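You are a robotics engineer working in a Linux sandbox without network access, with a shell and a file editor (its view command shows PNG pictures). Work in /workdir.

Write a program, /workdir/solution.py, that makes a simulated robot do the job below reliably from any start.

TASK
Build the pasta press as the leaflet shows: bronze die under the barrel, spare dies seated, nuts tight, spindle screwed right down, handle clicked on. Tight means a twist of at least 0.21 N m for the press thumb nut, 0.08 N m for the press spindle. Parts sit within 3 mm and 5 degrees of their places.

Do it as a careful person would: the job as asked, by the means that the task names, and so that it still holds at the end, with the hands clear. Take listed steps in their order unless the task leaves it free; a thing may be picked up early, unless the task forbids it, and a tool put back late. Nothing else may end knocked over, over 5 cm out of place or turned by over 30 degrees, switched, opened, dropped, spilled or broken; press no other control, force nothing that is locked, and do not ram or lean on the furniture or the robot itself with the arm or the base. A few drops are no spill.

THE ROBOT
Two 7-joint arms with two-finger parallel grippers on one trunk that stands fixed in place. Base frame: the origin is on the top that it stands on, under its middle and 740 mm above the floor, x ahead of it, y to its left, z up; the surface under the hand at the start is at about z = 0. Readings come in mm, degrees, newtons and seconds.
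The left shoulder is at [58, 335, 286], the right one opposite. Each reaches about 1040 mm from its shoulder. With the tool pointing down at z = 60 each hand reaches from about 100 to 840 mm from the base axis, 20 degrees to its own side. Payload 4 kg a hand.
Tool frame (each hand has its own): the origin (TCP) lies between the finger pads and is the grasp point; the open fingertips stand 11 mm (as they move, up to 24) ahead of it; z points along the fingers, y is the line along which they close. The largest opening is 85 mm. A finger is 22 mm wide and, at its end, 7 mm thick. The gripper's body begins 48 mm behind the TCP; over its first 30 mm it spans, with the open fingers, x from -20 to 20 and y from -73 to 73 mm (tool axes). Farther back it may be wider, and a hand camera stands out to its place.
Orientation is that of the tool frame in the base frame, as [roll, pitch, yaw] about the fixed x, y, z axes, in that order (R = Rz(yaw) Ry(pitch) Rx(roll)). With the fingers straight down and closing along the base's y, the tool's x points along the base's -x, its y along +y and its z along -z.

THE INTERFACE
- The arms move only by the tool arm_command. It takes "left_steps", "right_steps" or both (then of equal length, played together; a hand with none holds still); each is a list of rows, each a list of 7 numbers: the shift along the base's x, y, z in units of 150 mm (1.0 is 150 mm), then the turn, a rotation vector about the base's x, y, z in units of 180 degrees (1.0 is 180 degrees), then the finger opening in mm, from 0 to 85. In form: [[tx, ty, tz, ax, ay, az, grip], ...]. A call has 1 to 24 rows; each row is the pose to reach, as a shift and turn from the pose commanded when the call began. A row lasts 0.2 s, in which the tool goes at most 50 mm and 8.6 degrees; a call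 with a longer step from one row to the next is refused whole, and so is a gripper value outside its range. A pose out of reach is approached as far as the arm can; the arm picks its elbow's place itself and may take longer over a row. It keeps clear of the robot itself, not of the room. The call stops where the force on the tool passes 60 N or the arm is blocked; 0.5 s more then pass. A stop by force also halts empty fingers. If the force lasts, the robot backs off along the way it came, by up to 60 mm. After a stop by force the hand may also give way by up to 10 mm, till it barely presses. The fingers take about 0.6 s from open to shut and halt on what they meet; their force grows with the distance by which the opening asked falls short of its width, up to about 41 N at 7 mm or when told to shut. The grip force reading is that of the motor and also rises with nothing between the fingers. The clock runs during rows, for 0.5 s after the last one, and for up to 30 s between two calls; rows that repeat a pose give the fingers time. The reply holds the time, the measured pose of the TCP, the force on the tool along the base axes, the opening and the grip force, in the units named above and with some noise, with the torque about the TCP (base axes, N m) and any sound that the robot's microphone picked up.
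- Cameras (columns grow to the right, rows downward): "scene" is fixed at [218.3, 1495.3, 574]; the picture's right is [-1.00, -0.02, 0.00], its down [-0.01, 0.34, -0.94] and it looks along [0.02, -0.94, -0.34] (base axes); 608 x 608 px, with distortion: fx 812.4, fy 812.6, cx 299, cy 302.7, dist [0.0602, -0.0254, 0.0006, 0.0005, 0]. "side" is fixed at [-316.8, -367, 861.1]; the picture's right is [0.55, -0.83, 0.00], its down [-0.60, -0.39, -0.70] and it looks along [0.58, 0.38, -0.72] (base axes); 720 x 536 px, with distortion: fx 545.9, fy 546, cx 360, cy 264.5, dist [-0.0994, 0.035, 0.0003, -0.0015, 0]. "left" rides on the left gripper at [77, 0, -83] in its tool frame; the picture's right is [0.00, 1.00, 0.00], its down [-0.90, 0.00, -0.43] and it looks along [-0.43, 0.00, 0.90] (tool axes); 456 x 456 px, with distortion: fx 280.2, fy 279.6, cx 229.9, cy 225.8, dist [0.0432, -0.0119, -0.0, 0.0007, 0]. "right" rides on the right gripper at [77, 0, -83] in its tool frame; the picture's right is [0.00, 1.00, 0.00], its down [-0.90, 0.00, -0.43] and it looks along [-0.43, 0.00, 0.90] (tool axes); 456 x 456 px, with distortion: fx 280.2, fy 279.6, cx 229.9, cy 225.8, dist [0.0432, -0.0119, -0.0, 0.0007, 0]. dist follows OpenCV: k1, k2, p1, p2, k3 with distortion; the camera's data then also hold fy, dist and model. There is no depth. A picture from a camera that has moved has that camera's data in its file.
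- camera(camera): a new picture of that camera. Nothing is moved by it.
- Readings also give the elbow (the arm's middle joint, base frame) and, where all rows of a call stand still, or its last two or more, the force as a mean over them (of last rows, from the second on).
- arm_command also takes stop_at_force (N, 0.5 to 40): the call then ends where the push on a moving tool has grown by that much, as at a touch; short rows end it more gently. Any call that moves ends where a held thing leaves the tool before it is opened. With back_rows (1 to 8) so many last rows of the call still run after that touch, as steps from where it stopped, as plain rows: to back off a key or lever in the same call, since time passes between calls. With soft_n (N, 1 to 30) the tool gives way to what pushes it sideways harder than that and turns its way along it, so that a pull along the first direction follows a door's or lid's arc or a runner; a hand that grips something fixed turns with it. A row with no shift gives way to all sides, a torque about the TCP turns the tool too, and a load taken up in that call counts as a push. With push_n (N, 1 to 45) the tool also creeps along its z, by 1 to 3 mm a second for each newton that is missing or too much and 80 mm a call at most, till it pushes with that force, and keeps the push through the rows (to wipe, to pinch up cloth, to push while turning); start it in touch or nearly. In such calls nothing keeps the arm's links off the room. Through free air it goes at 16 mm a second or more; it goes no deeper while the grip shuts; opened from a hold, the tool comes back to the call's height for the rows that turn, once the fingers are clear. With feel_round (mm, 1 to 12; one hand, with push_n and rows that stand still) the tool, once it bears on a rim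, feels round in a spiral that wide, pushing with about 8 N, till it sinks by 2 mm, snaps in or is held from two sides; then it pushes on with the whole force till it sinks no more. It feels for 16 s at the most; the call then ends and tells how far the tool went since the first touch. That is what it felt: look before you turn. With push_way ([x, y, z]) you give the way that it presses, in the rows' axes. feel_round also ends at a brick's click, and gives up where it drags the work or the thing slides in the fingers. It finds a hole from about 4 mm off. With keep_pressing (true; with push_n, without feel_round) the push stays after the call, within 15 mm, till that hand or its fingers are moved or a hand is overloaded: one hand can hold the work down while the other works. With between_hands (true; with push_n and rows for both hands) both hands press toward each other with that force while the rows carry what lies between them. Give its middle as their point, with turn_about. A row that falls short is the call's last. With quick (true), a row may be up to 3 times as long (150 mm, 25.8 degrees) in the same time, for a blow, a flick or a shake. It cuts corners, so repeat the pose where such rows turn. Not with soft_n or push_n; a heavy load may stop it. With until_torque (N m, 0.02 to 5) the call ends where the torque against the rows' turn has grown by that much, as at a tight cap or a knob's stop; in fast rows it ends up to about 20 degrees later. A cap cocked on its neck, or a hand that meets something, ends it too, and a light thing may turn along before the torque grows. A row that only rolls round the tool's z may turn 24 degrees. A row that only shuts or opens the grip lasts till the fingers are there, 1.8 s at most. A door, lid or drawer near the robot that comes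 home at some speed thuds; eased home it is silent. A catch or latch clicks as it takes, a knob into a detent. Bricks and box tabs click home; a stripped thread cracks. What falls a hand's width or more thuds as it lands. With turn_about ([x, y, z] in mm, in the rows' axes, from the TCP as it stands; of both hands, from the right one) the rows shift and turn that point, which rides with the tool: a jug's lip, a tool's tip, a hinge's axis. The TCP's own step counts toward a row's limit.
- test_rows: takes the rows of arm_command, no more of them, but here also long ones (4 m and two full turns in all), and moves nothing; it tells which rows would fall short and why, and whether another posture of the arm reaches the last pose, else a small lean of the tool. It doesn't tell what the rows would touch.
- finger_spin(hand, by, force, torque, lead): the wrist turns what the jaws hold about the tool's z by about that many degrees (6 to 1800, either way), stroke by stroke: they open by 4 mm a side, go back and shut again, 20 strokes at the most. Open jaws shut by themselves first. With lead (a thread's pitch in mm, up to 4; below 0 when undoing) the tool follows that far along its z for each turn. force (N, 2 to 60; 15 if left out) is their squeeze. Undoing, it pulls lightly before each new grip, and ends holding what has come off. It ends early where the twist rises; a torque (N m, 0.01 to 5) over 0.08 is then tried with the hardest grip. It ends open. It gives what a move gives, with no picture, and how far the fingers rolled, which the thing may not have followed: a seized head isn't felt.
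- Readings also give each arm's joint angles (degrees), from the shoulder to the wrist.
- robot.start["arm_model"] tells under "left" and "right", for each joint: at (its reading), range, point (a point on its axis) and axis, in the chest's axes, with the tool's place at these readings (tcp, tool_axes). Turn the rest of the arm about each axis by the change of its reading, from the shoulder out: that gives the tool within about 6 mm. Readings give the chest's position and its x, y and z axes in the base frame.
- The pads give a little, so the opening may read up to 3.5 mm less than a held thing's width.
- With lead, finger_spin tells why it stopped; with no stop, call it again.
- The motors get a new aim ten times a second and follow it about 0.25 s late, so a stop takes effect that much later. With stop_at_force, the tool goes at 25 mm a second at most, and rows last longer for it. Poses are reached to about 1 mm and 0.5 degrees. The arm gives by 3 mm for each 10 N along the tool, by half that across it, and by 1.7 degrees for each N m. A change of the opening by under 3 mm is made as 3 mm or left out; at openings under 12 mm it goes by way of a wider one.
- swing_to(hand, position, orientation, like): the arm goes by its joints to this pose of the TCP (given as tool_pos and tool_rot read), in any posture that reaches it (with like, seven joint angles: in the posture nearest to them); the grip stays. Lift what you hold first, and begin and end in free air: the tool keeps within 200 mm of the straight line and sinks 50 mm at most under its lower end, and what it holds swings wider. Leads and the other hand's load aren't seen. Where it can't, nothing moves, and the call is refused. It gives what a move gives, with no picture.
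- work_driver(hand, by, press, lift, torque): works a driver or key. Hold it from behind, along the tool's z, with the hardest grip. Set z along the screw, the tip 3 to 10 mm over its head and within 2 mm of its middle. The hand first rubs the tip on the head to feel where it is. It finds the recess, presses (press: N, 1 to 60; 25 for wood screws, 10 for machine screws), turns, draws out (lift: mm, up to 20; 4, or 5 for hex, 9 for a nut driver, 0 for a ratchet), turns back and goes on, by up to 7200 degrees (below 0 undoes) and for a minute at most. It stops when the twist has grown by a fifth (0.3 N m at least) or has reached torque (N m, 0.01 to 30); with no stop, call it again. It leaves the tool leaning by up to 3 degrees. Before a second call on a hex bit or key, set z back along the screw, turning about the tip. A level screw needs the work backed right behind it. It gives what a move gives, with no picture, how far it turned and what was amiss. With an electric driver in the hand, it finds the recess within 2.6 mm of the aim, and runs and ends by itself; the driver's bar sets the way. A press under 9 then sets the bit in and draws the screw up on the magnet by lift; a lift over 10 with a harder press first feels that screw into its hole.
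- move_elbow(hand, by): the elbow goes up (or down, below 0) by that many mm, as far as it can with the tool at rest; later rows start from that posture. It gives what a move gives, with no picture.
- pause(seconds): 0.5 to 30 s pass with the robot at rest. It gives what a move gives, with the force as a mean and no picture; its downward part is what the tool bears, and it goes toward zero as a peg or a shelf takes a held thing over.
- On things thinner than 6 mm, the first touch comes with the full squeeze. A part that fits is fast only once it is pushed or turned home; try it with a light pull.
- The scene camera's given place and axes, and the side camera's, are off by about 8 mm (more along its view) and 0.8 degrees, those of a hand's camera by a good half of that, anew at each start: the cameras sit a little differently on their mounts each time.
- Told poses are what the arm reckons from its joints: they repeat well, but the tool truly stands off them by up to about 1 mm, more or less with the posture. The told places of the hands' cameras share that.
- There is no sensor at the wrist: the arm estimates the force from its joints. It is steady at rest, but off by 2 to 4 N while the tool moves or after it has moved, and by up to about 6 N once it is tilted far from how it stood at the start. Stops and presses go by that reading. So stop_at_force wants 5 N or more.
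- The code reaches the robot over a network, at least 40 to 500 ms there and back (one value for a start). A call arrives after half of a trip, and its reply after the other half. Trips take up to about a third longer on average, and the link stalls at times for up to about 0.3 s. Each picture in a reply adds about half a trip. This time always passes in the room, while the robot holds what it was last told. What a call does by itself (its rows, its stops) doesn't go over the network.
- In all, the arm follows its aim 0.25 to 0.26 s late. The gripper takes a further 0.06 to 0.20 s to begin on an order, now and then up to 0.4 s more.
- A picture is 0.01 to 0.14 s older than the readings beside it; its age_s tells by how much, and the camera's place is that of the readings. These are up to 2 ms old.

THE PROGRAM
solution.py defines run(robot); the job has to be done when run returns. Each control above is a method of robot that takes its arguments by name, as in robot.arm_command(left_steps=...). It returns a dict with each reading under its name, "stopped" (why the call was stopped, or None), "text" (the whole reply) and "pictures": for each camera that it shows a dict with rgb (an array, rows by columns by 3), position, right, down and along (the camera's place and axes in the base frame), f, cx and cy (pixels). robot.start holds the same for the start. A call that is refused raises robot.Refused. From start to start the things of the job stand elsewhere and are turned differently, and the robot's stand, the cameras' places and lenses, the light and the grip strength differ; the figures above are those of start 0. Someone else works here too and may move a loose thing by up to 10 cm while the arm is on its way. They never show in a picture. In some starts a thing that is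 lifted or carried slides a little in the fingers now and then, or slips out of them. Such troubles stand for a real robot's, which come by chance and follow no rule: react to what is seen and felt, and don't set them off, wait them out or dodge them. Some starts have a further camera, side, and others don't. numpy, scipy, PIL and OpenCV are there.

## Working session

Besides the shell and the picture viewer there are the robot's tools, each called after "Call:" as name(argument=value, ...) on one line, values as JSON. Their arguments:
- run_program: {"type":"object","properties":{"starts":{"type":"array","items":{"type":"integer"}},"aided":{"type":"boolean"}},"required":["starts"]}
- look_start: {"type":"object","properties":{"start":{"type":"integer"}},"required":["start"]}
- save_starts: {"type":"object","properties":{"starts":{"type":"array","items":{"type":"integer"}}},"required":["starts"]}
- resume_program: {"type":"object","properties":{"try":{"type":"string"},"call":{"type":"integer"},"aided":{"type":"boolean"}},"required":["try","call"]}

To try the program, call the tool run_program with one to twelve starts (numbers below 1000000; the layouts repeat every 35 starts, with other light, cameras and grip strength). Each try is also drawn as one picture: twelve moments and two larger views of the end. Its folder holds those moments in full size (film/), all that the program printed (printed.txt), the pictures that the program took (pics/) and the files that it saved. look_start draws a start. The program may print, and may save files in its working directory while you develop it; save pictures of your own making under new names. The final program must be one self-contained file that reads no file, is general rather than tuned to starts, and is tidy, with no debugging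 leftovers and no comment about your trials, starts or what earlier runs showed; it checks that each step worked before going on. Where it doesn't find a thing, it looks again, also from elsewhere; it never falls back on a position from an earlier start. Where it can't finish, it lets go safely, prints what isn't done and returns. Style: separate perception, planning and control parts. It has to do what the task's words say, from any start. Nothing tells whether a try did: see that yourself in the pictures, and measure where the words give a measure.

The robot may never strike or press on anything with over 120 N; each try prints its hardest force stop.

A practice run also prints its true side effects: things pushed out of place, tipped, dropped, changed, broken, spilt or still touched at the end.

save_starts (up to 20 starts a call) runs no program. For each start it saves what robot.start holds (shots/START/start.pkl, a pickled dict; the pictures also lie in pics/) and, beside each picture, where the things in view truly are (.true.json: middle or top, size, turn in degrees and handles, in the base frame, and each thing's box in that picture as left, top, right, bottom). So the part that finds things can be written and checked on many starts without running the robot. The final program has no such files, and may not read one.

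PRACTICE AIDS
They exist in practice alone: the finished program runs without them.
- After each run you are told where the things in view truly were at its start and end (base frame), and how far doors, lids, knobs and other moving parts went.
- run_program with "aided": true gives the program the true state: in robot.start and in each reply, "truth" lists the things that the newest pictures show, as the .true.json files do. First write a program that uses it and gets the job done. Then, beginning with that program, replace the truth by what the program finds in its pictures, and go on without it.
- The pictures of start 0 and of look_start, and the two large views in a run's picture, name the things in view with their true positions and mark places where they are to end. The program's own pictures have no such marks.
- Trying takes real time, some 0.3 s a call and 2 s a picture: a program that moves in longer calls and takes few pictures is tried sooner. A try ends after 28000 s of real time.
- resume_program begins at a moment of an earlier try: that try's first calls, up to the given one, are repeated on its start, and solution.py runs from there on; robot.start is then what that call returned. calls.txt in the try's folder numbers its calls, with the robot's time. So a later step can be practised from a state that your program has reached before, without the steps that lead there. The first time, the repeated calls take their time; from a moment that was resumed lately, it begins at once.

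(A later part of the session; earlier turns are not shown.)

```bash
cd /workdir && cat src/40_scene.py
```

```text
# ======================================================================================
# Perception: the table and what stands on it
# ======================================================================================

CELL = 2.0      # of the plans that are drawn from the pictures


def level_grid(xs, ys, z):
    return np.stack(np.meshgrid(xs, ys, [float(z)], indexing="ij"), axis=-1)[:, :, 0]


def table_edges(views):
    """Where the wooden top ends on the right and on the far side."""
    xs, ys = np.arange(150.0, 950.0, 5.0), np.arange(-1100.0, 400.0, 5.0)
    grid = level_grid(xs, ys, 0)
    seen, wood = np.zeros((2,) + grid.shape[:2])
    for view in views:
        pixels = view.project(grid)
        shown = view.colours(pixels, view.open_at(0)) > 0.9
        seen += shown
        wood += shown & (view.share("pale", pixels) < 0.5)
    near = xs < 700
    right = ys[wood[near].sum(axis=0) > np.maximum(0.5 * seen[near].sum(axis=0), 3)].min()
    inside = ys > right
    far = xs[wood[:, inside].sum(axis=1) > np.maximum(0.2 * seen[:, inside].sum(axis=1), 3)].max()
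    return right, far


class Face:
    """A level patch of one look that a part turns upward: a ring, or a bar along x."""

    def __init__(self, look, level, ring_=None, bar=None, backed=False):
        self.look, self.level, self.ring, self.bar, self.backed = look, level, ring_, bar, backed

    def kernel(self, yaw):
        """Weights that compare the patch with its surroundings in a plan."""
        size = int((max(self.ring or self.bar) * 1.3 + 12) / CELL)
        steps = np.arange(-size, size + 1) * CELL
        x, y, _ = np.moveaxis(carry(turn(-Z * yaw), level_grid(steps, steps, 0)), -1, 0)
        if self.ring:
            out = np.maximum(np.hypot(x, y) - self.ring[1],
                             self.ring[0] - np.hypot(x, y) if self.ring[0] else -99)
        else:
            out = np.maximum(np.abs(x) - self.bar[0], np.abs(y) - self.bar[1])
        inside = ramp(out, 0.5, -1.5) * (out > -14)
        around = ramp(out, 0.5, 2.5) * (out < 7) * (x < self.bar[0] if self.backed else 1)
        return (inside / inside.sum() - around / around.sum()).astype(np.float32)


class Rest:
    """One way in which a part can rest: its pose at the origin and the faces that it shows."""

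    def __init__(self, pose, *faces, turns=None, outline=None):
        self.pose, self.faces, self.outline = pose, faces, outline
        self.turns = turns or (180 if faces[0].bar else 1)

    def settle(self, part, views, known, reach=3):
        """Fit a part that rests in this way; returns how well its edges agree."""
        freedom = ON_LEVEL_TURNING if self.faces[0].bar else ON_LEVEL
        if self.outline:
            fit({part: freedom}, views, known, (2 * reach, reach), look=self.outline)
        if abs(self.pose[2, 2]) < 0.5:
            fit({part: freedom}, views, known, (1.5 * reach, reach))
        return agreement(fit({part: freedom}, views, known, (reach, 2, 1.5)))


def prop_up(part, views, known, quality):
    """Fit a part in every way, as it may lie on another; that is kept if it agrees much better."""
    level = part.pose
    fit({part: EVERY_WAY}, views, known, (6, 4, 3))
    propped = agreement(fit({part: EVERY_WAY}, views, known, (3, 2, 1.5)))
    if propped > quality + 0.08 and part.points[:, 2].min() > -1.5 and \
            min(other.distance(part.points).min() for other in known) < 4:
        return propped
    part.pose = level
    return quality


def lying(kind, low_end, high_end):
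    """The pose of a round part on its side, its ends' middles at these heights."""
    length = SHAPES[kind].high[2]
    rise = np.degrees(np.arcsin((high_end - low_end) / length))
    return shift(z=(low_end + high_end) / 2) @ turn(Y * (90 - rise)) @ shift(z=-length / 2)


def upended(kind):
    return shift(z=SHAPES[kind].high[2]) @ turn(X * 180)


STANDING = np.eye(4)
DIES = ("white die", "red die", "bronze die")
RESTS = {
    "leaflet": [Rest(shift(-5), Face("pale", 4, bar=(5, 210), backed=True))],
    "base": [Rest(STANDING, Face("green", SLAB - 2, bar=(102, 69)), turns=360)],
    "die plate": [Rest(STANDING, Face("green", 12, bar=(88, 28)))],
    "bridge": [Rest(STANDING, Face("green", 12, bar=(88, 18)), Face("brass", 22, (8, 15)))],
    "dish": [Rest(STANDING, Face("pale", 16, bar=(53, 28)), outline="pale")],
    "handle": [Rest(STANDING, Face("brown", 25, bar=(76, 8)))],
    "red die": [Rest(STANDING, Face("red", 15, (0, 20)))],
    "long column": [Rest(pose, Face("brass", pose[2, 3] + 100, (4, 8.5))) for pose in (STANDING, shift(z=10))]
    + [Rest(lying("long column", 8, 8), Face("brass", 11, bar=(50, 7)))],
    "bronze die": [Rest(STANDING, Face("brass", 15, (0, 20)))],
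    "piston": [Rest(STANDING, Face("white", 75, (0, 9)), Face("white", 15, (0, 18))),
               Rest(lying("piston", 19.9, 8.9), Face("white", 20, bar=(37, 9)), turns=360)],
    "barrel": [Rest(STANDING, Face("steel", 64, (18.5, 23.5))),
               Rest(lying("barrel", 27.5, 23), Face("steel", 42, bar=(32, 15)), turns=360)],
    "white die": [Rest(STANDING, Face("white", 15, (0, 20)))],
    "spindle": [Rest(lying("spindle", *ends), Face("steel", 18, bar=(48, 6.5)), turns=360)
                for ends in ((7, 17), (18, 13.5))]
    + [Rest(shift(z=4), Face("steel", 88, (0, 14)), Face("steel", 100, (0, 6)))],
    "short column": [Rest(pose, Face("steel", pose[2, 3] + 62, (4.5, 10))) for pose in (STANDING, shift(z=10))]
    + [Rest(lying("short column", 10, 10), Face("steel", 16, bar=(31, 7)))],
    "nut": [Rest(STANDING, Face("black", 15, (0, 14)))],
}
# Further ways in which a part may rest after a fall.
OVERTURNED = {
    **{kind: [Rest(lying(kind, 20, 20), Face(RESTS[kind][0].faces[0].look, 33, bar=(9, 17)))] for kind in DIES},
    "die plate": [Rest(upended("die plate"), Face("green", 12, bar=(88, 28)))],
    "bridge": [Rest(upended("bridge"), Face("green", 22, bar=(88, 18)))],
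    "dish": [Rest(upended("dish"), Face("pale", 16, bar=(53, 28)), outline="pale")],
    "handle": [Rest(shift(z=0.5) @ upended("handle"), Face("brown", 14, bar=(76, 8)))],
    "barrel": [Rest(upended("barrel"), Face("steel", 64, (20, 27)))],
    "nut": [Rest(upended("nut"), Face("black", 10, (0, 14))),
            Rest(lying("nut", 14, 14), Face("black", 22, bar=(8, 12)), turns=360)],
}
COUNTS = {"long column": 2, "short column": 2, "nut": 2}


def rests(kind):
    return RESTS[kind] + OVERTURNED.get(kind, [])


class Plan:
    """A stretch of the table seen from above, drawn from several views.

    Parts are sought that rest at the height of its `floor`, also overturned if they have `fallen`.
    """

    def __init__(self, views, xs, ys, floor=0.0, fallen=False):
        self.views, self.xs, self.ys = views, np.arange(*xs, CELL), np.arange(*ys, CELL)
        self.floor, self.fallen = floor, fallen

    def layer(self, look, level, known):
        """How much each cell has a look at that level, by the views that show it."""
        grid, total, count = level_grid(self.xs, self.ys, level), 0.0, 0.5
        for view in self.views:
            pixels = view.project(grid)
            shown = view.colours(pixels, view.open_at(level, known))
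            total, count = total + shown * view.share(look, pixels), count + shown
        return total / count

    def places(self, kind, rest, known):
        """Parts that may rest in this way beside the known ones, the likeliest places first."""
        layers = [self.layer(face.look, self.floor + face.level, known) for face in rest.faces]
        best, yaws = np.zeros((2,) + layers[0].shape)
        length = max(rest.faces[0].bar or (100,))
        for yaw in np.arange(0, min(rest.turns, 180), max(2.0, 360 / length)) - 90:
            score = np.mean([cv2.filter2D(layer, -1, face.kernel(yaw), borderType=cv2.BORDER_CONSTANT)
                             for layer, face in zip(layers, rest.faces)], axis=0)
            yaws[score > best] = yaw
            best = np.maximum(best, score)
        peaks = np.argwhere((best == ndimage.maximum_filter(best, 11)) & (best > 0.12))
        for i, j in sorted(peaks, key=lambda peak: -best[tuple(peak)]):
            for flip in range(0, rest.turns, 180):
                part = Part(kind, planar(self.xs[i], self.ys[j], self.floor, yaws[i, j] + flip) @ rest.pose)
                part.rest, part.score = rest, best[i, j]
                if not any(overlap(part, other, 3.5 + 5 * self.fallen) for other in known):
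                    yield part

    def candidates(self, kind, known, count=3):
        """Parts of a kind, fitted to the views, the likeliest first."""
        found = []
        for rest in rests(kind) if self.fallen else RESTS[kind]:
            for part in itertools.islice(self.places(kind, rest, known), count * max(1, rest.turns // 180)):
                views = [view for view in self.views if view.inside(view.project(part.middle), -20)]
                quality = rest.settle(part, views, known)
                if len(views) > 2 and (self.fallen or abs(rest.pose[2, 2]) < 0.5):
                    quality = prop_up(part, views, known, quality)
                part.score *= quality
                part.quality = quality  # dev
                found.append(part)
        return sorted(found, key=lambda part: -part.score)


def presence(part, views, others):
    """How much of a part's surface has its colour in the views; None if little of it is in view."""
    look = RESTS[part.kind][0].faces[0].look
    look = "grey" if look in ("white", "steel", "black", "pale") else look
    points, others = part.points, [other for other in others if other is not part]
    points = points + 1.5 * unit(part.middle - points)
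    shares = [view.share(look, view.project(shown)) for view in views
              for shown in [points[view.shows(points, others)]] if len(shown) > 0.4 * len(points)]
    return float(np.concatenate(shares).mean()) if shares else None


def overlap(one, other, depth=3.5):
    if np.linalg.norm(one.middle - other.middle) > one.shape.radius + other.shape.radius or \
            "rack" in (one.kind, other.kind):
        return False
    return min(one.distance(other.points).min(), other.distance(one.points).min()) < -depth


def rack_under(columns, views, known):
    """The rack, if two long columns stand on its pegs."""
    near, far = sorted((column.pose[:3, 3] for column in columns), key=lambda foot: -foot[1])
    if min(near[2], far[2]) < 5 or abs(np.linalg.norm(far - near) - 55) > 8:
        return None
    rack = Part("rack", planar(*(near + far)[:2] / 2, 0, heading(far - near)))
    fit({rack: ON_LEVEL_TURNING * [0.1, 0.1, 0, 0, 0, 0.3]}, views, known, (4, 3, 2))
    return rack


def fit_press(press, views, others):
    """Fit the press from a rough pose; returns how well its edges agree."""
    fit({press: ON_LEVEL_TURNING}, views, others, (14, 8), look="green")
    return agreement(fit({press: ON_LEVEL_TURNING}, views, others, (5, 3, 2, 1.5)))


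NUDGE = np.array([0.1, 0.1, 0, 0, 0, 0.04])     # tempers a fit where little change is likely
GREEN_KINDS = ("base", "die plate", "bridge")
OTHER_KINDS = ("dish", "handle", "red die", "long column", "bronze die", "piston", "barrel",
               "white die", "spindle", "short column", "nut")
LOOSE_KINDS = GREEN_KINDS[1:] + OTHER_KINDS
FLOORS = (0.0, 14.0)    # the table, and the tops of the flat things on it
LIKELY = 0.07       # the least score of a part that is believed


class Scene:
    """What is known of the room."""

    def __init__(self):
        self.right_wall = self.far_wall = None
        self.parts = []
        self.mistaken = []      # parts that a closer look did not bear out
        self.unknown = []       # bodies that stand for what has not been seen yet

    @property
    def bodies(self):
        return self.parts + self.unknown

    def all(self, kind):
        return [part for part in self.parts if part.kind == kind]

    def one(self, kind):
        return next(iter(self.all(kind)), None)

    def loose(self, kind):
        return [part for part in self.all(kind) if not part.fitted]

    def fitted(self, step):
        return next((part for part in self.parts if part.step is step), None)

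    def lacks(self, kinds):
        return [kind for kind in kinds if len(self.all(kind)) < COUNTS.get(kind, 1)]

    def find_walls(self, views):
        right, self.far_wall = table_edges(views)
        self.right_wall = right - WINDOW_FRAME

    def table(self, views, **more):
        return Plan(views, (-60, self.far_wall - 15), (self.right_wall + 35, self.right_wall + 1215), **more)

    def find_large(self, views):
        """The leaflet and the green parts, which show even to cameras that are not calibrated."""
        plan = self.table(views)
        for kind in self.lacks(("leaflet",) + GREEN_KINDS):
            part = next(plan.places(kind, RESTS[kind][0], self.parts), None)
            if part and part.score > 0.25:
                self.parts.append(part)

    def calibrate(self, views):
        """Correct the cameras' mounts by the green parts, which they saw from several sides."""
        mounts = list({view.mount: None for view in views})
        green = {part: ON_LEVEL_TURNING for part in self.parts if part.kind in GREEN_KINDS}
        fit(green, views, self.parts, (16, 12, 8, 5), mounts, "green")
        fit(green, views, self.parts, (5, 4, 3), mounts)
        base, poses = self.one("base"), {}
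        for flip in (0, 180):
            base.pose = base.pose @ turn(Z * flip)
            poses[agreement(fit({base: ON_LEVEL_TURNING}, views, self.parts, (2,)))] = base.pose
        self.dbg = list(poses)  # dev
        base.pose = poses[max(poses)]
        quality = agreement(fit(green, views, self.parts, (4, 3, 2, 2, 1.5, 1.5), mounts))
        fit({part: ON_LEVEL_TURNING for part in self.all("leaflet")}, views, self.parts, (8, 5, 3))
        return quality

    def adopt(self, candidates, least):
        """Believe in those of the candidates that are lacking, score enough and have room."""
        for part in sorted(candidates, key=lambda part: -part.score):
            if part.score > least and self.lacks([part.kind]) and \
                    not any(overlap(part, other) for other in self.parts) and \
                    not any(other.kind == part.kind and overlap(part, other) for other in self.mistaken):
                self.parts.append(part)

    def find_small(self, plan, least=LIKELY):
        for kind in self.lacks(LOOSE_KINDS):
            self.adopt(plan.candidates(kind, self.parts, 2 + COUNTS.get(kind, 1)), least)
            if kind == "long column" and len(self.all(kind)) == 2 and not self.one("rack"):
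                self.parts += filter(None, [rack_under(self.all(kind), plan.views, self.parts)])

    def find_anew(self, part, views):
        """Decide by close views whether a part is there, and how it rests."""
        self.parts.remove(part)
        xs, ys = part.middle[:2, None] + [-150, 150]
        candidates = [candidate for floor in FLOORS
                      for candidate in Plan(views, xs, ys, floor, True).candidates(part.kind, self.parts, 1)]
        print("    anew", [(rests(p.kind).index(p.rest), round(float(p.points[:, 2].min())), round(float(p.score), 2), round(p.quality, 2)) for p in sorted(candidates, key=lambda p: -p.score)[:5]], end=" ")  # dev
        count = len(self.parts)
        self.adopt(candidates, LIKELY)
        print([DEV.error(p) for p in self.parts[count:]])  # dev
        if len(self.parts) == count:
            self.mistaken.append(part)

    def confirm(self, part, views):
        """Follow a loose part; whether it is still there, or None if the views don't show it."""
        if presence(part, views, self.parts) is None:
            return None
        before = part.pose
        quality = part.rest.settle(part, views, self.parts, 5)
        share = presence(part, views, self.parts) or 0.0
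        if len(views) == 1 or quality < 0.35: print("    confirm", part.kind, round(quality, 2), round(share, 2), np.round(part.pose[:3, 3] - before[:3, 3], 1), DEV.error(part))  # dev
        return quality > 0.25 and share > 0.08

    def find_in_place(self, step, views):
        """Look for a part that was lost on its way to its place: it may have dropped there."""
        part = Part(step.kind, raised(self.one("base").pose @ step.place, step.proud))
        if self.follow_fitted(part, views) > 0.35 and (presence(part, views, self.parts) or 0) > 0.15:
            part.rest = RESTS[step.kind][0]
            part.step = step if step.entry > 12 else None
            self.parts.append(part)

    def update(self, views, least, step):
        """Forget the loose parts that are no longer where they were; returns those found instead."""
        if self.follow_press(views) is False:
            self.find_press(views)
        for kind in LOOSE_KINDS:
            for part in self.loose(kind):
                if self.confirm(part, views) is False:
                    self.parts.remove(part)
        before = list(self.parts)
        if self.lacks([step.kind]) and not self.fitted(step):
            self.find_in_place(step, views)
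        for floor in FLOORS:
            self.find_small(self.table(views, floor=floor, fallen=True), least)
        print("    found", [(p.kind, p.middle.round(), round(float(p.score), 2), DEV.error(p)) for p in self.parts if p not in before and not p.fitted], "lacks", self.lacks(LOOSE_KINDS))  # dev
        return [part for part in self.parts if part not in before and part.score]

    @property
    def press(self):
        """The base and all that is fitted to it."""
        return self.all("base") + [part for part in self.parts if part.fitted]

    def move_press(self, pose):
        change = pose @ inverse(self.one("base").pose)
        print("    press", np.round(pose[:2, 3] - self.one("base").pose[:2, 3], 1), round(yaw_of(change), 2), end=" ")  # dev
        for part in self.press:
            part.pose = change @ part.pose
        print(DEV.error(self.one("base")))  # dev

    def follow_press(self, views):
        """Follow the press, which may have slid; whether it is there, or None if it is hidden."""
        press, others = merged(self.press), [part for part in self.parts if part not in self.press]
        known = press.pose
        contours = fit({press: ON_LEVEL_TURNING * NUDGE}, views, others, (5, 3, 2, 1.5))
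        quality, pose = agreement(contours), press.pose
        print("    q", round(quality, 2), sum(map(len, contours)), end="")  # dev
        if sum(map(len, contours)) < 40:
            print()  # dev
            return None
        if quality < 0.45:
            press.pose = known
            wider = fit_press(press, views, others)
            print(" wider", round(wider, 2), end="")  # dev
            if wider > quality + 0.1:
                quality, pose = wider, press.pose
        if quality > 0.25:
            self.move_press(pose)
        return quality > 0.25

    def find_press(self, views):
        """Find the press after it has been moved."""
        press, others = merged(self.press), [part for part in self.parts if part not in self.press]
        fixed = [part for part in others if part.kind not in LOOSE_KINDS]
        poses = {}
        for base in itertools.islice(self.table(views).places("base", RESTS["base"][0], fixed), 6):
            press.pose = base.pose
            poses[fit_press(press, views, others)] = press.pose
        if poses and max(poses) > 0.4:
            self.move_press(poses[max(poses)])

    def follow_fitted(self, part, views):
        """Follow a part within the play that it has in its place; returns how well its edges agree."""
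        before = part.pose  # dev
        freedom = ON_LEVEL_TURNING if part.kind in BARS else ON_LEVEL
        contours = fit({part: freedom * NUDGE * 2}, views, self.parts, (4, 3, 2, 1.5))
        print("    fitted", part.kind, round(agreement(contours), 2), sum(map(len, contours)), np.round(part.pose[:2, 3] - before[:2, 3], 1), round(yaw_of(part.pose @ inverse(before)), 2), DEV.error(part), presence(part, views, self.parts))  # dev
        return agreement(contours)


class Hold:
    """How a part sits between the fingers (`pose`, in the tool's frame), by the hand's camera.

    The first view is taken while the part still rests, so it shows how a free fit errs.
    """

    def __init__(self, part, tool, view, others):
        self.part = part
        closing = tool[:3, 1]
        level = np.array([[*unit(np.cross(closing, Z)), 0, 0, 0], [*closing / 2, 0, 0, 0], [0, 0, 0, *Z / 2]])
        before = part.pose  # dev
        fit({part: level}, [view], others, (5, 3, 2, 2))
        self.pose = inverse(tool) @ part.pose
        self.quality, seen = self.fit_from(self.pose, tool, view, others)
        self.error = inverse(self.pose) @ seen
        print("    hold", round(self.quality, 2), np.round((part.pose[:3, 3] - before[:3, 3]) @ tool[:3, :3], 1), "bias", np.round(seen[:3, 3] - self.pose[:3, 3], 1), np.round(turn_of(seen @ inverse(self.pose)), 1), DEV.error(part))  # dev

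    def fit_from(self, pose, tool, view, others):
        body = Body(self.part.shape, tool @ pose)
        along, closing, ahead = tool[:3, :3].T
        rows = np.array([[*along * 1.5, 0, 0, 0], [*closing / 2, 0, 0, 0], [*ahead * 1.5, 0, 0, 0],
                         [0, 0, 0, *closing * 2], [0, 0, 0, *body.pose[:3, 2] / 2]])
        others = [other for other in others if other is not self.part]
        for reaches in ((8, 5, 3), (3, 2, 2)):
            contours = fit({body: rows}, [view], others, reaches)
        return agreement(contours), inverse(tool) @ body.pose

    def follow(self, tool, view, others):
        """Follow the part, which may have slid or tipped; whether it can be made out."""
        expected = self.pose @ self.error
        quality, seen = self.fit_from(expected, tool, view, others)
        print("    held", round(quality, 2), end="")  # dev
        if quality < 0.8 * self.quality:
            for down, along, tip in itertools.product(range(-24, 25, 6), (0, -6, 6), (0, -8, 8)):
                start = shift(along) @ turn(Y * tip) @ expected @ shift(z=down)
                other = self.fit_from(start, tool, view, others)
                if other[0] - distance(other[1], expected) / 400 > quality + 0.03:
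                    quality, seen = other
            print(" search", round(quality, 2), end="")  # dev
        print(" of", round(self.quality, 2), np.round(seen[:3, 3] - expected[:3, 3], 1), np.round(turn_of(seen @ inverse(expected)), 1), end=" ")  # dev
        if quality < 0.55 * self.quality:
            return False
        if not alike(seen, expected, 1.2, 1.8):
            print("SLID", end=" ")  # dev
            self.pose = seen @ inverse(self.error)
        self.part.pose = tool @ self.pose
        print(DEV.error(self.part))  # dev
        return True
```

```bash
cd /workdir && cat src/50_planning.py
```

```text
# ======================================================================================
# Planning: arm postures, clearances and routes
# ======================================================================================

class Kinematics:
    """One arm's chain.  Postures keep joint 3 near zero, so the elbow stands upright."""

    def __init__(self, model, chest):
        self.at = np.array(model["at"], float)
        self.range = np.array(model["range"], float)
        self.points = carry(chest, model["point"])
        self.axes = unit(np.array(model["axis"], float)) @ chest[:3, :3].T
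        tool = shift(*model["tcp"])
        tool[:3, :3] = Rotation.from_matrix(np.array(model["tool_axes"]).T).as_matrix()
        self.tool = chest @ tool
        self.shoulder = self.points[1]
        self.upper = np.linalg.norm(self.points[3] - self.points[1])
        self.fore = np.linalg.norm(self.points[5] - self.points[3])
        self.wrist = carry(inverse(self.tool), self.points[5])

    def forward(self, joints):
        """Tool poses, joint points and joint axes for rows of joint angles."""
        joints = np.atleast_2d(joints)
        pose = np.tile(np.eye(4), (len(joints), 1, 1))
        points, axes = np.zeros((2, len(joints), 7, 3))
        for i, (point, axis) in enumerate(zip(self.points, self.axes)):
            points[:, i] = pose[:, :3, :3] @ point + pose[:, :3, 3]
            axes[:, i] = pose[:, :3, :3] @ axis
            angle = np.radians(joints[:, i] - self.at[i])[:, None, None]
            skew = np.cross(np.eye(3), axis)
            step = np.tile(np.eye(4), (len(joints), 1, 1))
            step[:, :3, :3] += np.sin(angle) * skew + (1 - np.cos(angle)) * (skew @ skew)
            step[:, :3, 3] = point - step[:, :3, :3] @ point
            pose = pose @ step
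        return pose @ self.tool, points, axes

    def refine(self, joints, poses, free, rounds):
        """Damped least squares on the free joints; also tells which poses were reached."""
        joints = np.array(joints, float)
        for _ in range(rounds + 1):
            tools, points, axes = self.forward(joints)
            turns = Rotation.from_matrix(poses[:, :3, :3] @ tools[:, :3, :3].transpose(0, 2, 1))
            error = np.c_[(poses[:, :3, 3] - tools[:, :3, 3]) / 1000, turns.as_rotvec()]
            slope = np.concatenate([np.cross(axes, tools[:, None, :3, 3] - points) / 1000, axes],
                                   axis=2) * np.array(free)[:, None]
            normal = slope.transpose(0, 2, 1) @ slope + 1e-5 * np.eye(6)
            step = (slope @ np.linalg.solve(normal, error[..., None]))[..., 0]
            joints += np.degrees(np.clip(step, -0.4, 0.4))
        return joints, np.linalg.norm(error * [1, 1, 1, 0.2, 0.2, 0.2], axis=1) < 1e-3

    def postures(self, poses, twist=0.0):
        """Joint angles for tool poses, with joint 3 at `twist`; NaN where out of reach."""
        poses = np.array(poses)
        arm = poses[:, :3, :3] @ self.wrist + poses[:, :3, 3] - self.shoulder
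        length = np.linalg.norm(arm, axis=1)
        bend = np.arccos(np.clip((length ** 2 - self.upper ** 2 - self.fore ** 2)
                                 / (2 * self.upper * self.fore), -0.9, 0.995))
        lead = np.arctan2(self.fore * np.sin(bend), self.upper + self.fore * np.cos(bend))
        joints = np.zeros((len(poses), 7))
        joints[:, 0] = np.degrees(np.arctan2(arm[:, 1], arm[:, 0])) * np.sign(self.axes[0, 2])
        joints[:, 1] = np.degrees(np.arccos(arm[:, 2] / length) - lead)
        joints[:, 2] = twist
        joints[:, 3] = np.degrees(bend)
        tools, _, axes = self.forward(joints)
        pitch = unit(np.cross(np.cross(axes[:, 4], axes[:, 5]), axes[:, 4]))
        frame = np.stack([np.cross(pitch, axes[:, 4]), pitch, axes[:, 4]], axis=2)
        left = frame.transpose(0, 2, 1) @ poses[:, :3, :3] @ tools[:, :3, :3].transpose(0, 2, 1) @ frame
        roll = np.degrees(np.arctan2(left[:, 1, 2], left[:, 0, 2]))
        flip = np.abs(roll) > 120
        joints[:, 4] = wrap(roll + 180 * flip)
        joints[:, 5] = np.degrees(np.arccos(np.clip(left[:, 2, 2], -1, 1))) * np.where(flip, -1, 1)
        spin = np.degrees(np.arctan2(left[:, 2, 1], -left[:, 2, 0])) + 180 * flip
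        joints[:, 6] = spin * np.sign(np.sum(axes[:, 4] * axes[:, 6], axis=1))
        joints, reached = self.refine(joints, poses, [1, 1, 0, 1, 1, 1, 1], 7)
        joints = wrap(joints)
        joints[~(reached & self.allows(joints))] = np.nan
        return joints

    def follow(self, joints, poses):
        """The postures through which the arm goes from `joints` along poses; None if it can't."""
        path = []
        for pose in poses:
            (joints,), (reached,) = self.refine([joints], pose[None], np.ones(7), 2)
            if not (reached and self.allows(joints, 0.5)):
                return None
            path.append(joints)

    def allows(self, joints, share=1.0):
        margin = share * np.array([8, 5, 8, 4, 8, 4, 8])
        margin_low = margin + share * np.array([0, 0, 0, 12, 0, 0, 0])
        return ((joints > self.range[:, 0] + margin_low) & (joints < self.range[:, 1] - margin)).all(axis=-1)

    def strain(self, joints):
        """How near postures come to the joints' ends, a straight wrist or a straight elbow."""
        spare = np.minimum(joints - self.range[:, 0], self.range[:, 1] - joints)
        return (ramp(spare, 30, 5).sum(axis=-1) + ramp(np.abs(joints[..., 5]), 30, 5)
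                + ramp(joints[..., 3], 45, 15)) * 2 + np.abs(joints[..., 4]) / 100

    def bodies(self, joints):
        """The foot, upper arm, forearm and wrist in one posture."""
        (tool,), (points,), _ = self.forward(joints)
        return [Body(FOOT, shift(*points[0, :2])), Body(UPPER_ARM, frame_along(points[1], points[3])),
                Body(FOREARM, frame_along(points[3], points[5])), Body(WRIST, tool)]

    def limbs(self, joints):
        """Tool poses, and the middles of balls that fill the upper arm, forearm and wrist."""
        tools, points, axes = self.forward(joints)
        corners = points[:, [1, 3, 5, 6]]
        balls = [corners[:, i] + share * (corners[:, i + 1] - corners[:, i])
                 for i, shares in enumerate([(0.4, 0.6, 0.8), (0.2, 0.4, 0.6, 0.8), (0, 0.3)])
                 for share in shares]
        balls += [points[:, 3] + side * axes[:, 3] for side in (-25, 25)]
        return tools, np.stack(balls, axis=1)


LIMB_RADIUS = 48.0
LIMB_ROOM = 12.0
MARGIN = 20.0           # that the hand and its load keep on their way
TWISTS = (0.0, -25.0, 25.0, -50.0, 50.0)
WINDOW_FRAME = 12.0     # how far the window's frame stands out from the right wall


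def viewpoint(camera, target, distance_, yaw, lean):
    """The tool pose from which its camera has the target in the clear part of its picture."""
    sight = carry(camera, unit(np.array([0, -0.25, 1])) * distance_)
    return tool_pose(target, yaw, lean) @ shift(*-sight)


def straight(start, end, step=12.0, angle=5.0):
    """Poses on the straight way from one pose to another, without the first."""
    count = int(max(1, np.ceil(distance(start, end) / step), np.ceil(angle_between(start, end) / angle)))
    vector, offset = turn_of(end @ inverse(start)), end[:3, 3] - start[:3, 3]
    return [moved(turned_about(start, vector * i / count, start[:3, 3]), offset * i / count)
            for i in range(1, count + 1)]


class Obstacles:
    """Everything that one arm has to keep clear of, as points and as bounding planes."""

    def __init__(self, scene, robot_points, own_foot, without=()):
        others = np.concatenate([body.points for body in scene.bodies if body not in without]
                                + [robot_points])
        self.cloud = np.concatenate([others, own_foot])
        self.tall = others[others[:, 2] > 90]
        self.right_wall, self.far_wall = scene.right_wall, scene.far_wall

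    def clearance(self, shape, pose, enough):
        """The gap between a shape and the nearest obstacle, counted up to `enough`."""
        middle = carry(pose, shape.middle)
        near = self.cloud[np.sum((self.cloud - middle) ** 2, axis=1) < (shape.radius + enough) ** 2]
        near = carry(inverse(pose), near)
        near = near[((near > shape.low - enough) & (near < shape.high + enough)).all(axis=1)]
        gap = shape.distance(near).min() if len(near) else enough
        hull = carry(pose, shape.hull)
        return min(gap, enough, hull[:, 1].min() - self.right_wall, self.far_wall - hull[:, 0].max())

    def limb_clearance(self, balls):
        balls = balls.reshape(-1, 3)
        wall = self.right_wall + WINDOW_FRAME * (balls[:, 0] < 300)
        gap = min((balls[:, 1] - wall).min(), self.far_wall - balls[:, 0].max(), balls[:, 2].min())
        return min(gap, spatial.distance.cdist(balls, self.tall).min()) - LIMB_RADIUS


class Router:
    """Finds ways for one arm, with its hand and load, among obstacles."""

    def __init__(self, kinematics, obstacles, opening, load=None):
        self.kinematics, self.obstacles = kinematics, obstacles
        self.shapes = [(hand(opening).whole, np.eye(4))] + ([load] if load else [])

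    def clearance(self, tool, enough):
        return min(self.obstacles.clearance(shape, tool @ grip, enough) for shape, grip in self.shapes)

    def height(self, tool):
        return min(carry(tool @ grip, shape.hull)[:, 2].min() for shape, grip in self.shapes)

    def stances(self, tools, room):
        """For each tool pose with so much room: its index and a posture that reaches it."""
        twists = [self.kinematics.postures(tools, twist) for twist in TWISTS]
        for index, tool in enumerate(tools):
            postures = [option[index] for option in twists if not np.isnan(option[index, 0])]
            if postures and self.clearance(tool, room) >= room:
                for posture in postures:
                    if self.obstacles.limb_clearance(self.kinematics.limbs(posture)[1]) > LIMB_ROOM:
                        yield index, posture
                        break

    def free(self, start, end):
        """Whether a swing between two postures is clear; near its ends less room will do."""
        ends = self.kinematics.forward([start, end])[0]
        count = 2 + int(max(np.abs(end - start).max() / 4, distance(*ends) / 15))
        tools, balls = self.kinematics.limbs(np.linspace(start, end, count))
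        chord = unit(ends[1, :3, 3] - ends[0, :3, 3])
        stray = np.linalg.norm(np.cross(tools[:, :3, 3] - ends[0, :3, 3], chord), axis=1)
        if stray.max() > 150 or tools[:, 2, 3].min() < ends[:, 2, 3].min() - 35:
            return False
        end_gaps = [self.obstacles.limb_clearance(balls[i]) for i in (0, -1)]
        if self.obstacles.limb_clearance(balls) < min(LIMB_ROOM, min(end_gaps)) - 5:
            return False
        end_gaps = [min(self.clearance(end, MARGIN), self.height(end)) for end in ends]
        for i in np.argsort(np.abs(np.arange(count) - count / 2)):
            need = min([MARGIN] + [gap - 1.5 + 0.15 * distance(tools[i], end)
                                   for gap, end in zip(end_gaps, ends)])
            if self.height(tools[i]) < need or self.clearance(tools[i], MARGIN) < need:
                return False
        return True

    def roomy(self, joints):
        (tool,), balls = self.kinematics.limbs(joints)
        return self.obstacles.limb_clearance(balls) > LIMB_ROOM and \
            min(self.height(tool), self.clearance(tool, MARGIN)) >= MARGIN

    def lifted(self, joints, height):
        """The posture with the tool raised to a height, and drawn in or out if it has to be."""
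        tool = self.kinematics.forward(joints)[0][0]
        if tool[2, 3] > height - 20:
            return joints
        outward = unit((tool[:3, 3] - self.kinematics.shoulder) * [1, 1, 0])
        options = self.kinematics.postures(
            [moved(tool, outward * out + Z * (height - tool[2, 3])) for out in (0, -50, 60, -110, 130)],
            joints[2])
        for option in options:
            if np.abs(option - joints).max() < 100 and \
                    self.obstacles.limb_clearance(self.kinematics.limbs(option)[1]) > LIMB_ROOM:
                return option
        return None

    def exits(self, joints):
        """Roomy postures to which the arm can swing from a tight spot, the tool kept as it points."""
        tool = self.kinematics.forward(joints)[0][0]
        poses = [moved(tool, carry(turn(Z * angle), (out, 0, up)))
                 for out, up in ((110, 60), (70, 15), (160, 120), (170, 30)) for angle in range(0, 360, 30)]
        options = [option for option in self.kinematics.postures(poses, joints[2])
                   if np.abs(option - joints).max() < 70 and self.roomy(option)]
        options.sort(key=lambda option: -self.clearance(self.kinematics.forward(option)[0][0], 70))
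        return list(itertools.islice((option for option in options if self.free(joints, option)), 2))

    def ways(self, start, goal):
        """Ways to try between two postures, the simplest first."""
        yield [start, goal]
        for height in (200, 290, 370, 450):
            a, b, c = (self.lifted(posture, height) for posture in (start, goal, (start + goal) / 2))
            for way in ([a], [b], [c], [a, b], [a, c, b]):
                if all(posture is not None for posture in way):
                    yield [start] + way + [goal]

    def detours(self, start, goal):
        ends = list(itertools.product([start] + self.exits(start), [goal] + self.exits(goal)))
        for a, b in ends[1:]:
            for way in self.ways(a, b):
                yield [start] + way + [goal]
        random = np.random.default_rng(0)
        for a, b in itertools.islice(itertools.cycle(ends), 90):
            c, d = (self.lifted(end, random.uniform(150, 450)) for end in (a, b))
            middle = (a + b) / 2 + random.normal(0, [20, 15, 0, 20, 25, 20, 50])
            if c is not None and d is not None and self.kinematics.allows(middle):
                yield [start, a, c, middle, d, b, goal]

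    def routes(self, start, goal):
        """Lists of postures to swing through from start to goal."""
        known = {}

        def clear(a, b):
            key = a.tobytes() + b.tobytes()
            if key not in known:
                known[key] = a is b or ((b is goal or self.roomy(b)) and self.free(a, b))
            return known[key]

        for way in itertools.chain(self.ways(start, goal), self.detours(start, goal)):
            if all(clear(a, b) for a, b in zip(way, way[1:])):
                yield [b for a, b in zip(way, way[1:]) if a is not b]
```

```bash
cd /workdir && cat src/55_transfer.py
```

```text
# ======================================================================================
# Planning: the leaflet's steps, grips, and ways straight down to a part or its place
# ======================================================================================

class Fastening:
    """How a part that comes to rest `proud` of its place is brought home.

    It is screwed down to a torque or, with no pitch, pushed till it snaps; `top` is the level
    of the face on which the fingertips can feel and push it.
    """

    def __init__(self, proud, top, pitch=0.0, torque=0.0):
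        self.proud, self.top, self.pitch, self.torque = proud, top, pitch, torque


class Step:
    """Where a part goes in the base's frame, and the part (`mate`) that guides it there.

    It meets its mate `entry` above its place, and is let go `slide` above it.
    """

    def __init__(self, kind, at, mate, entry, slide=0.0, fastening=None):
        self.kind, self.place, self.mate, self.entry = kind, shift(*at), mate, entry
        self.slide, self.fastening = slide, fastening
        self.proud = fastening.proud if fastening else 0.0


def on_rods(kind, level, xs=(-ROD_X, ROD_X), **more):
    return [Step(kind, (x, ROD_Y, level), "base", ROD_TOP - level, **more) for x in xs]


PLATE_TOP = SLAB + 62 + 12
DIE_FLOOR = PLATE_TOP - 5
BRIDGE_TOP = PLATE_TOP + 100 + 12
PISTON_TOP = DIE_FLOOR + 15 + 75
STEPS = [
    Step("white die", (-SEAT_X, SEAT_Y, SLAB), "base", 4),
    Step("red die", (SEAT_X, SEAT_Y, SLAB), "base", 4),
    Step("dish", (0, ROD_Y, SLAB), "base", 4),
    *on_rods("short column", SLAB),
    *on_rods("die plate", SLAB + 62, [0], slide=16),
    Step("bronze die", (0, ROD_Y, DIE_FLOOR), "die plate", 5),
    Step("barrel", (0, ROD_Y, PLATE_TOP), "bronze die", 10),
    Step("piston", (0, ROD_Y, DIE_FLOOR + 15), "barrel", PLATE_TOP + 64 - DIE_FLOOR - 15),
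    *on_rods("long column", PLATE_TOP),
    *on_rods("bridge", BRIDGE_TOP - 12, [0]),
    *on_rods("nut", BRIDGE_TOP, fastening=Fastening(7.5, 15, pitch=1.25, torque=0.35)),
    Step("spindle", (0, ROD_Y, PISTON_TOP), "bridge", BRIDGE_TOP + 10 - PISTON_TOP,
         fastening=Fastening(20.4, 82, pitch=4.0, torque=0.16)),
    Step("handle", (0, ROD_Y, PISTON_TOP + 82), "spindle", 14, fastening=Fastening(2.0, 30)),
]


class Grip:
    """The tool's pose in a part's frame: `point` lies between the pads, `depth` behind the tips."""

    def __init__(self, width, point, depth=0.0, lean=0.0, yaw=0.0, play=14.0, cost=0.0):
        self.width, self.opening, self.cost = width, width + play, cost
        self.pose = tool_pose(point, yaw, lean) @ shift(z=depth - fingertip(width))

    def holding(self, pose):
        """This grip with the part at another pose in the tool's frame."""
        grip = copy.copy(self)
        grip.pose = inverse(pose)
        return grip


def leaning_grips(width, height, leans, depths):
    """Grips across a round part, either way round; the deeper and the less they lean, the better."""
    return [Grip(width, Z * height, depth, side * lean,
                 cost=lean / 15 + (side < 0) + (depths[0] - depth) / 2)
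            for lean in leans for side in (1, -1) for depth in depths]


def bar_grips(width, leans):
    """Grips across the middle of a flat part, the fingertips' low corners just clear of the table."""
    return [Grip(width, Z * (2.5 + 11 * np.sin(np.radians(lean))), 0, side * lean, cost=lean / 15)
            for lean in leans for side in (1, -1)]


SIDEWAYS = (40, 50, 65, 80, 90)
SLIGHTLY = (15, 28, 40)
GRIPS = {
    **dict.fromkeys(DIES, [Grip(40, Z * 6)]),
    "dish": [Grip(3, (-11, side * 26.5, 9), lean=-5, play=17) for side in (1, -1)],
    "short column": leaning_grips(20, 48, SIDEWAYS, (12, 6, 1)),
    "die plate": [Grip(56, (24, 0, 4.5), lean=-2)],
    "barrel": [Grip(46, Z * 38)],
    "piston": [Grip(18, Z * 58)],
    "long column": [Grip(16, Z * 78)],
    "bridge": [Grip(36, Z * 3)],
    "nut": [Grip(28, Z * 3)],
    "spindle": [Grip(28, Z * 66)] + leaning_grips(28, 75, SIDEWAYS, (10, 6, 3)),
    "handle": [Grip(28, Z * 8)],
}
# Further grips, which only serve to stand a part up or to put it where there is more room.
SHIFTING_GRIPS = {
    **dict.fromkeys(DIES, leaning_grips(40, 10, SLIGHTLY, (4, 1))),
    "dish": [Grip(56, Z * 12, 3, lean, cost=abs(lean) / 15) for lean in (0, 20, -20, 35, -35)],
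    "short column": [Grip(20, Z * 40)] + leaning_grips(20, 48, SLIGHTLY[:2], (10,)),
    "die plate": bar_grips(56, (5, 20, 35, 48)),
    "barrel": leaning_grips(46, 46, SLIGHTLY + SIDEWAYS[1:], (12, 6)),
    "piston": leaning_grips(18, 48, SLIGHTLY + SIDEWAYS[1:], (10, 5, 0)),
    "long column": leaning_grips(16, 80, SLIGHTLY + SIDEWAYS[1:], (6, 0, -2)),
    "bridge": bar_grips(36, (20, 35, 48)),
    "nut": leaning_grips(28, 10, SLIGHTLY, (4, 1)),
    "spindle": [],
    "handle": leaning_grips(28, 18, SLIGHTLY, (8,)),
}


def from_below(kind, width, *points):
    """Grips on a part that lies upside down, at points given as it lies."""
    grips = [Grip(width, point, lean=lean, cost=abs(lean) / 15) for point in points for lean in (0, 18, -18)]
    return [grip.holding(inverse(upended(kind) @ grip.pose)) for grip in grips]


# Grips that leave room for the other hand to take the part over, the right way up.
TURNING_GRIPS = {
    "dish": from_below("dish", 56, (33, 0, 12)),
    "die plate": from_below("die plate", 56, (35, 0, 5)),
    "barrel": from_below("barrel", 54, (0, 0, 52)),
    "bridge": from_below("bridge", 36, (42, 0, 8)),
    "nut": from_below("nut", 28, (0, 0, 2), (0, 0, 5)),
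    "handle": from_below("handle", 16, (42, 0, 2), (42, 0, 5)),
}
BARS = ("dish", "die plate", "bridge", "handle")


def twins(kind):
    """The poses that leave a part looking the same."""
    turns = [turn(Z * yaw) for yaw in range(0, 360, 180 if kind in BARS else 15)]
    return turns + [upended(kind) @ pose for pose in turns if "column" in kind or kind in DIES]


PICK_RISE = 70.0    # of the hover above a part
PLACE_RISE = 45.0   # of the hover above the entry of a place
DRAW = 45.0         # how far a part is drawn out of a tight spot
SHUT = Grip(0, Z * 30, play=0)


class Reach:
    """A straight way to a tool pose: from `top`, taken in `posture`, by way of a hover."""

    def __init__(self, tool, hover, posture, merit=0.0):
        self.tool, self.posture, self.merit = tool, posture, merit
        self.top = self.hover = hover
        self.back = unit(hover[:3, 3] - tool[:3, 3])


class Reacher:
    """Finds the ways straight down on which one arm takes or leaves a part."""

    def __init__(self, kinematics, obstacles, kind):
        self.kinematics, self.obstacles, self.kind = kinematics, obstacles, kind

    def room(self, grip, tool, heights):
        """How good the room round the hand is at heights above a pose; None if it is too little."""
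        opened, tips, upper = hand(grip.opening), 6.0, 12.0
        for height in heights:
            tips = self.obstacles.clearance(opened.tips, raised(tool, height), tips)
            upper = self.obstacles.clearance(opened.upper, raised(tool, height), upper)
            if tips < 1.0 or upper < 3.0:
                return None
        return tips + upper

    def postures(self, start, poses):
        path = self.kinematics.follow(start, poses)
        if path is not None and self.obstacles.limb_clearance(self.kinematics.limbs(path)[1]) > LIMB_ROOM:
            return path
        return None

    def heighten(self, reach, grip):
        """Begin a reach where the hand and the part are well clear of everything."""
        router = Router(self.kinematics, self.obstacles, grip.opening, (SHAPES[self.kind], inverse(grip.pose)))
        for height in range(0, 240, 20):
            top = raised(reach.hover, height)
            if not self.room(grip, top, [0]):
                return
            if router.clearance(top, MARGIN) >= MARGIN:
                path = self.postures(reach.posture, straight(reach.hover, top, 30))
                if path is not None:
                    reach.top, reach.posture = top, path[-1]
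                return

    def rolls(self, grip, tool, stroke):
        """The poses of a roll by a stroke; None if the hand lacks the room for it."""
        poses = [tool @ turn(Z * angle) for angle in np.linspace(0, stroke, stroke // 10 + 1)[1:]]
        roomy = all(self.obstacles.clearance(hand(grip.opening).upper, pose, 16) >= 16 for pose in poses)
        return poses if roomy else None

    def best(self, grip, tools, rise, stroke=0):
        """The reach to one of the tool poses with the most room and the least strain, or None."""
        tools = [tool for tool in tools if carry(tool, hand(grip.width).whole.hull)[:, 2].min() > 1.2]
        hovers, options = [raised(tool, rise) for tool in tools], []
        for twist in TWISTS if tools else ():
            low, high = np.split(self.kinematics.postures(tools + hovers, twist), 2)
            strain = self.kinematics.strain(low) + self.kinematics.strain(high) + abs(twist) / 12
            options += [(strain[i], i, high[i]) for i in np.nonzero(np.abs(low - high).max(axis=1) < 70)[0]]
        best, rooms = None, {}
        for strain, i, posture in sorted(options, key=lambda option: option[0]):
            if best and best.merit > 17 - strain:
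                break
            if i not in rooms:
                rooms[i] = self.room(grip, tools[i], np.linspace(0, rise, 2 + int(rise / 18)))
            if not rooms[i] or (best and rooms[i] - strain <= best.merit):
                continue
            down, roll = [hovers[i]] + straight(hovers[i], tools[i], 30), self.rolls(grip, tools[i], stroke)
            if roll is not None and self.postures(posture, down + roll) is not None:
                best = Reach(tools[i], hovers[i], posture, rooms[i] - strain)
        if best:
            self.heighten(best, grip)
        return best

    def to_part(self, grip, pose):
        """The reach to the part as it lies, or is to lie, on the table."""
        tools = [pose @ twin @ grip.pose for twin in twins(self.kind)]
        tools = [tool for tool in tools if abs(tool[2, 1]) < 0.3 and tool[2, 2] < -0.4]
        most_level = min((abs(tool[2, 1]) for tool in tools), default=0)
        return self.best(grip, [tool for tool in tools if abs(tool[2, 1]) < most_level + 0.1], PICK_RISE)

    def to_place(self, grip, step, base, stroke=0):
        place = raised(base.pose @ step.place, step.slide)
        tools = [place @ twin @ grip.pose for twin in twins(self.kind) if twin[2, 2] > 0]
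        return self.best(grip, tools, step.entry - step.slide + PLACE_RISE, stroke)

    def along_tool(self, tool):
        """The reach to a tool pose in free air, along the tool's own z."""
        hover = tool @ shift(z=-PICK_RISE)
        for twist in TWISTS:
            (posture,) = self.kinematics.postures([hover], twist)
            if not np.isnan(posture[0]) and self.postures(posture, straight(hover, tool, 30)) is not None:
                return Reach(tool, hover, posture)
        return None

    def to_top(self, part):
        """The reach that sets the shut fingertips on the top of a part, near its middle."""
        points = part.points
        points = points[points[:, 2] > points[:, 2].max() - 2]
        top = points[np.linalg.norm(points - part.middle, axis=1).argmin()]
        tools = [Grip(0, top, lean=lean, yaw=yaw).pose for lean in (0, 25) for yaw in range(0, 360, 30)]
        return self.best(SHUT, tools, PICK_RISE)

    def way_out(self, part, reach, goal):
        """The shift by which the fingertips can draw a part farthest into the open, or None."""
        def room(offset):
            return self.obstacles.clearance(part.shape, moved(part.pose, offset), 30)

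        options = []
        for angle in range(0, 360, 20):
            offset = carry(turn(Z * angle), DRAW * X)
            tools = straight(reach.tool, moved(reach.tool, offset))
            if min(room(offset * share) for share in (0.25, 0.5, 1)) > min(room(0 * offset) - 1, 3) and \
                    all(self.room(SHUT, tool, [0, 35, 70]) for tool in tools) and \
                    self.postures(reach.posture, straight(reach.top, reach.tool, 30) + tools) is not None:
                options.append((room(offset) - np.linalg.norm(part.middle + offset - goal) / 4, offset))
        return max(options, key=lambda option: option[0])[1] if options else None


def laid_rest(kind):
    """The way in which a part is put down."""
    return RESTS[kind][0]


def free_spots(scene, part):
    """Other poses on the open table for a part, those with much room and near to it first."""
    grid = level_grid(np.arange(200, 560, 20), np.arange(scene.right_wall + 150, 450, 20), 0).reshape(-1, 3)
    others = np.concatenate([body.points for body in scene.bodies if body is not part])
    room = spatial.cKDTree(others[:, :2]).query(grid[:, :2])[0]
    room -= np.hypot(*carry(laid_rest(part.kind).pose, part.shape.hull)[:, :2].T).max()
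    from_feet = np.hypot(grid[:, 0] - 58, np.abs(grid[:, 1]) - 335)
    away = np.linalg.norm(grid[:, :2] - part.middle[:2], axis=1)
    chosen = []
    for index in np.argsort(away / 15 - np.minimum(room, 80)):
        if len(chosen) < 5 and room[index] > 15 and from_feet[index] > 310 and away[index] > 50 and \
                all(np.linalg.norm(grid[index] - spot) > 80 for spot in chosen):
            chosen.append(grid[index])
    yaws = range(0, 360 if part.kind == "spindle" else 180, 60) if laid_rest(part.kind).turns > 1 else (0,)
    return [planar(*spot, yaw) @ laid_rest(part.kind).pose for spot in chosen for yaw in yaws]


def counter_grips(kind, pose, width):
    """How a second hand can take a part from the first: grips, and its tool in the first's frame."""
    first, options = hand(width).fingers, []
    for grip, twin in itertools.product(GRIPS[kind], twins(kind)):
        tool = pose @ twin @ grip.pose
        gap = min(first.distance(carry(tool, hand(opening).fingers.points)).min()
                  for opening in (grip.width, grip.opening))
        if tool[2, 2] < -0.7 and gap > 2:
            options.append((gap, grip, tool))
    return [option[1:] for option in sorted(options, key=lambda option: -option[0])[:4]]


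def meeting_poses(giver, taker, counters):
    """Level tool poses for one arm at which the other can come from the far side, the easiest first.

    The arms are given by their routers, the other's tool by its poses in the first one's frame.
    """
    across = unit(taker.kinematics.shoulder - giver.kinematics.shoulder)
    tools = [planar(x, y, z, yaw) @ turn(swing_between(Z, across)) @ turn(Z * roll)
             for x, y, z, yaw, roll in itertools.product((300, 380, 460), (-130, 0, 130), (250, 340, 430, 500),
                                                         (-25, 0, 25), range(0, 360, 45))]
    cost = giver.kinematics.strain(giver.kinematics.postures(tools)) + [tool[2, 3] / 50 for tool in tools]
    options = []
    for counter in counters:
        postures = taker.kinematics.postures([tool @ counter @ shift(z=-PICK_RISE / 2) for tool in tools])
        options += [option for option in zip(cost + taker.kinematics.strain(postures), tools, postures)
                    if np.isfinite(option[0])]
    options.sort(key=lambda option: option[0])
    roomy = (tool for _, tool, posture in options if taker.roomy(posture) and giver.clearance(tool, 30) >= 30)
    return list(itertools.islice(roomy, 12))
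```

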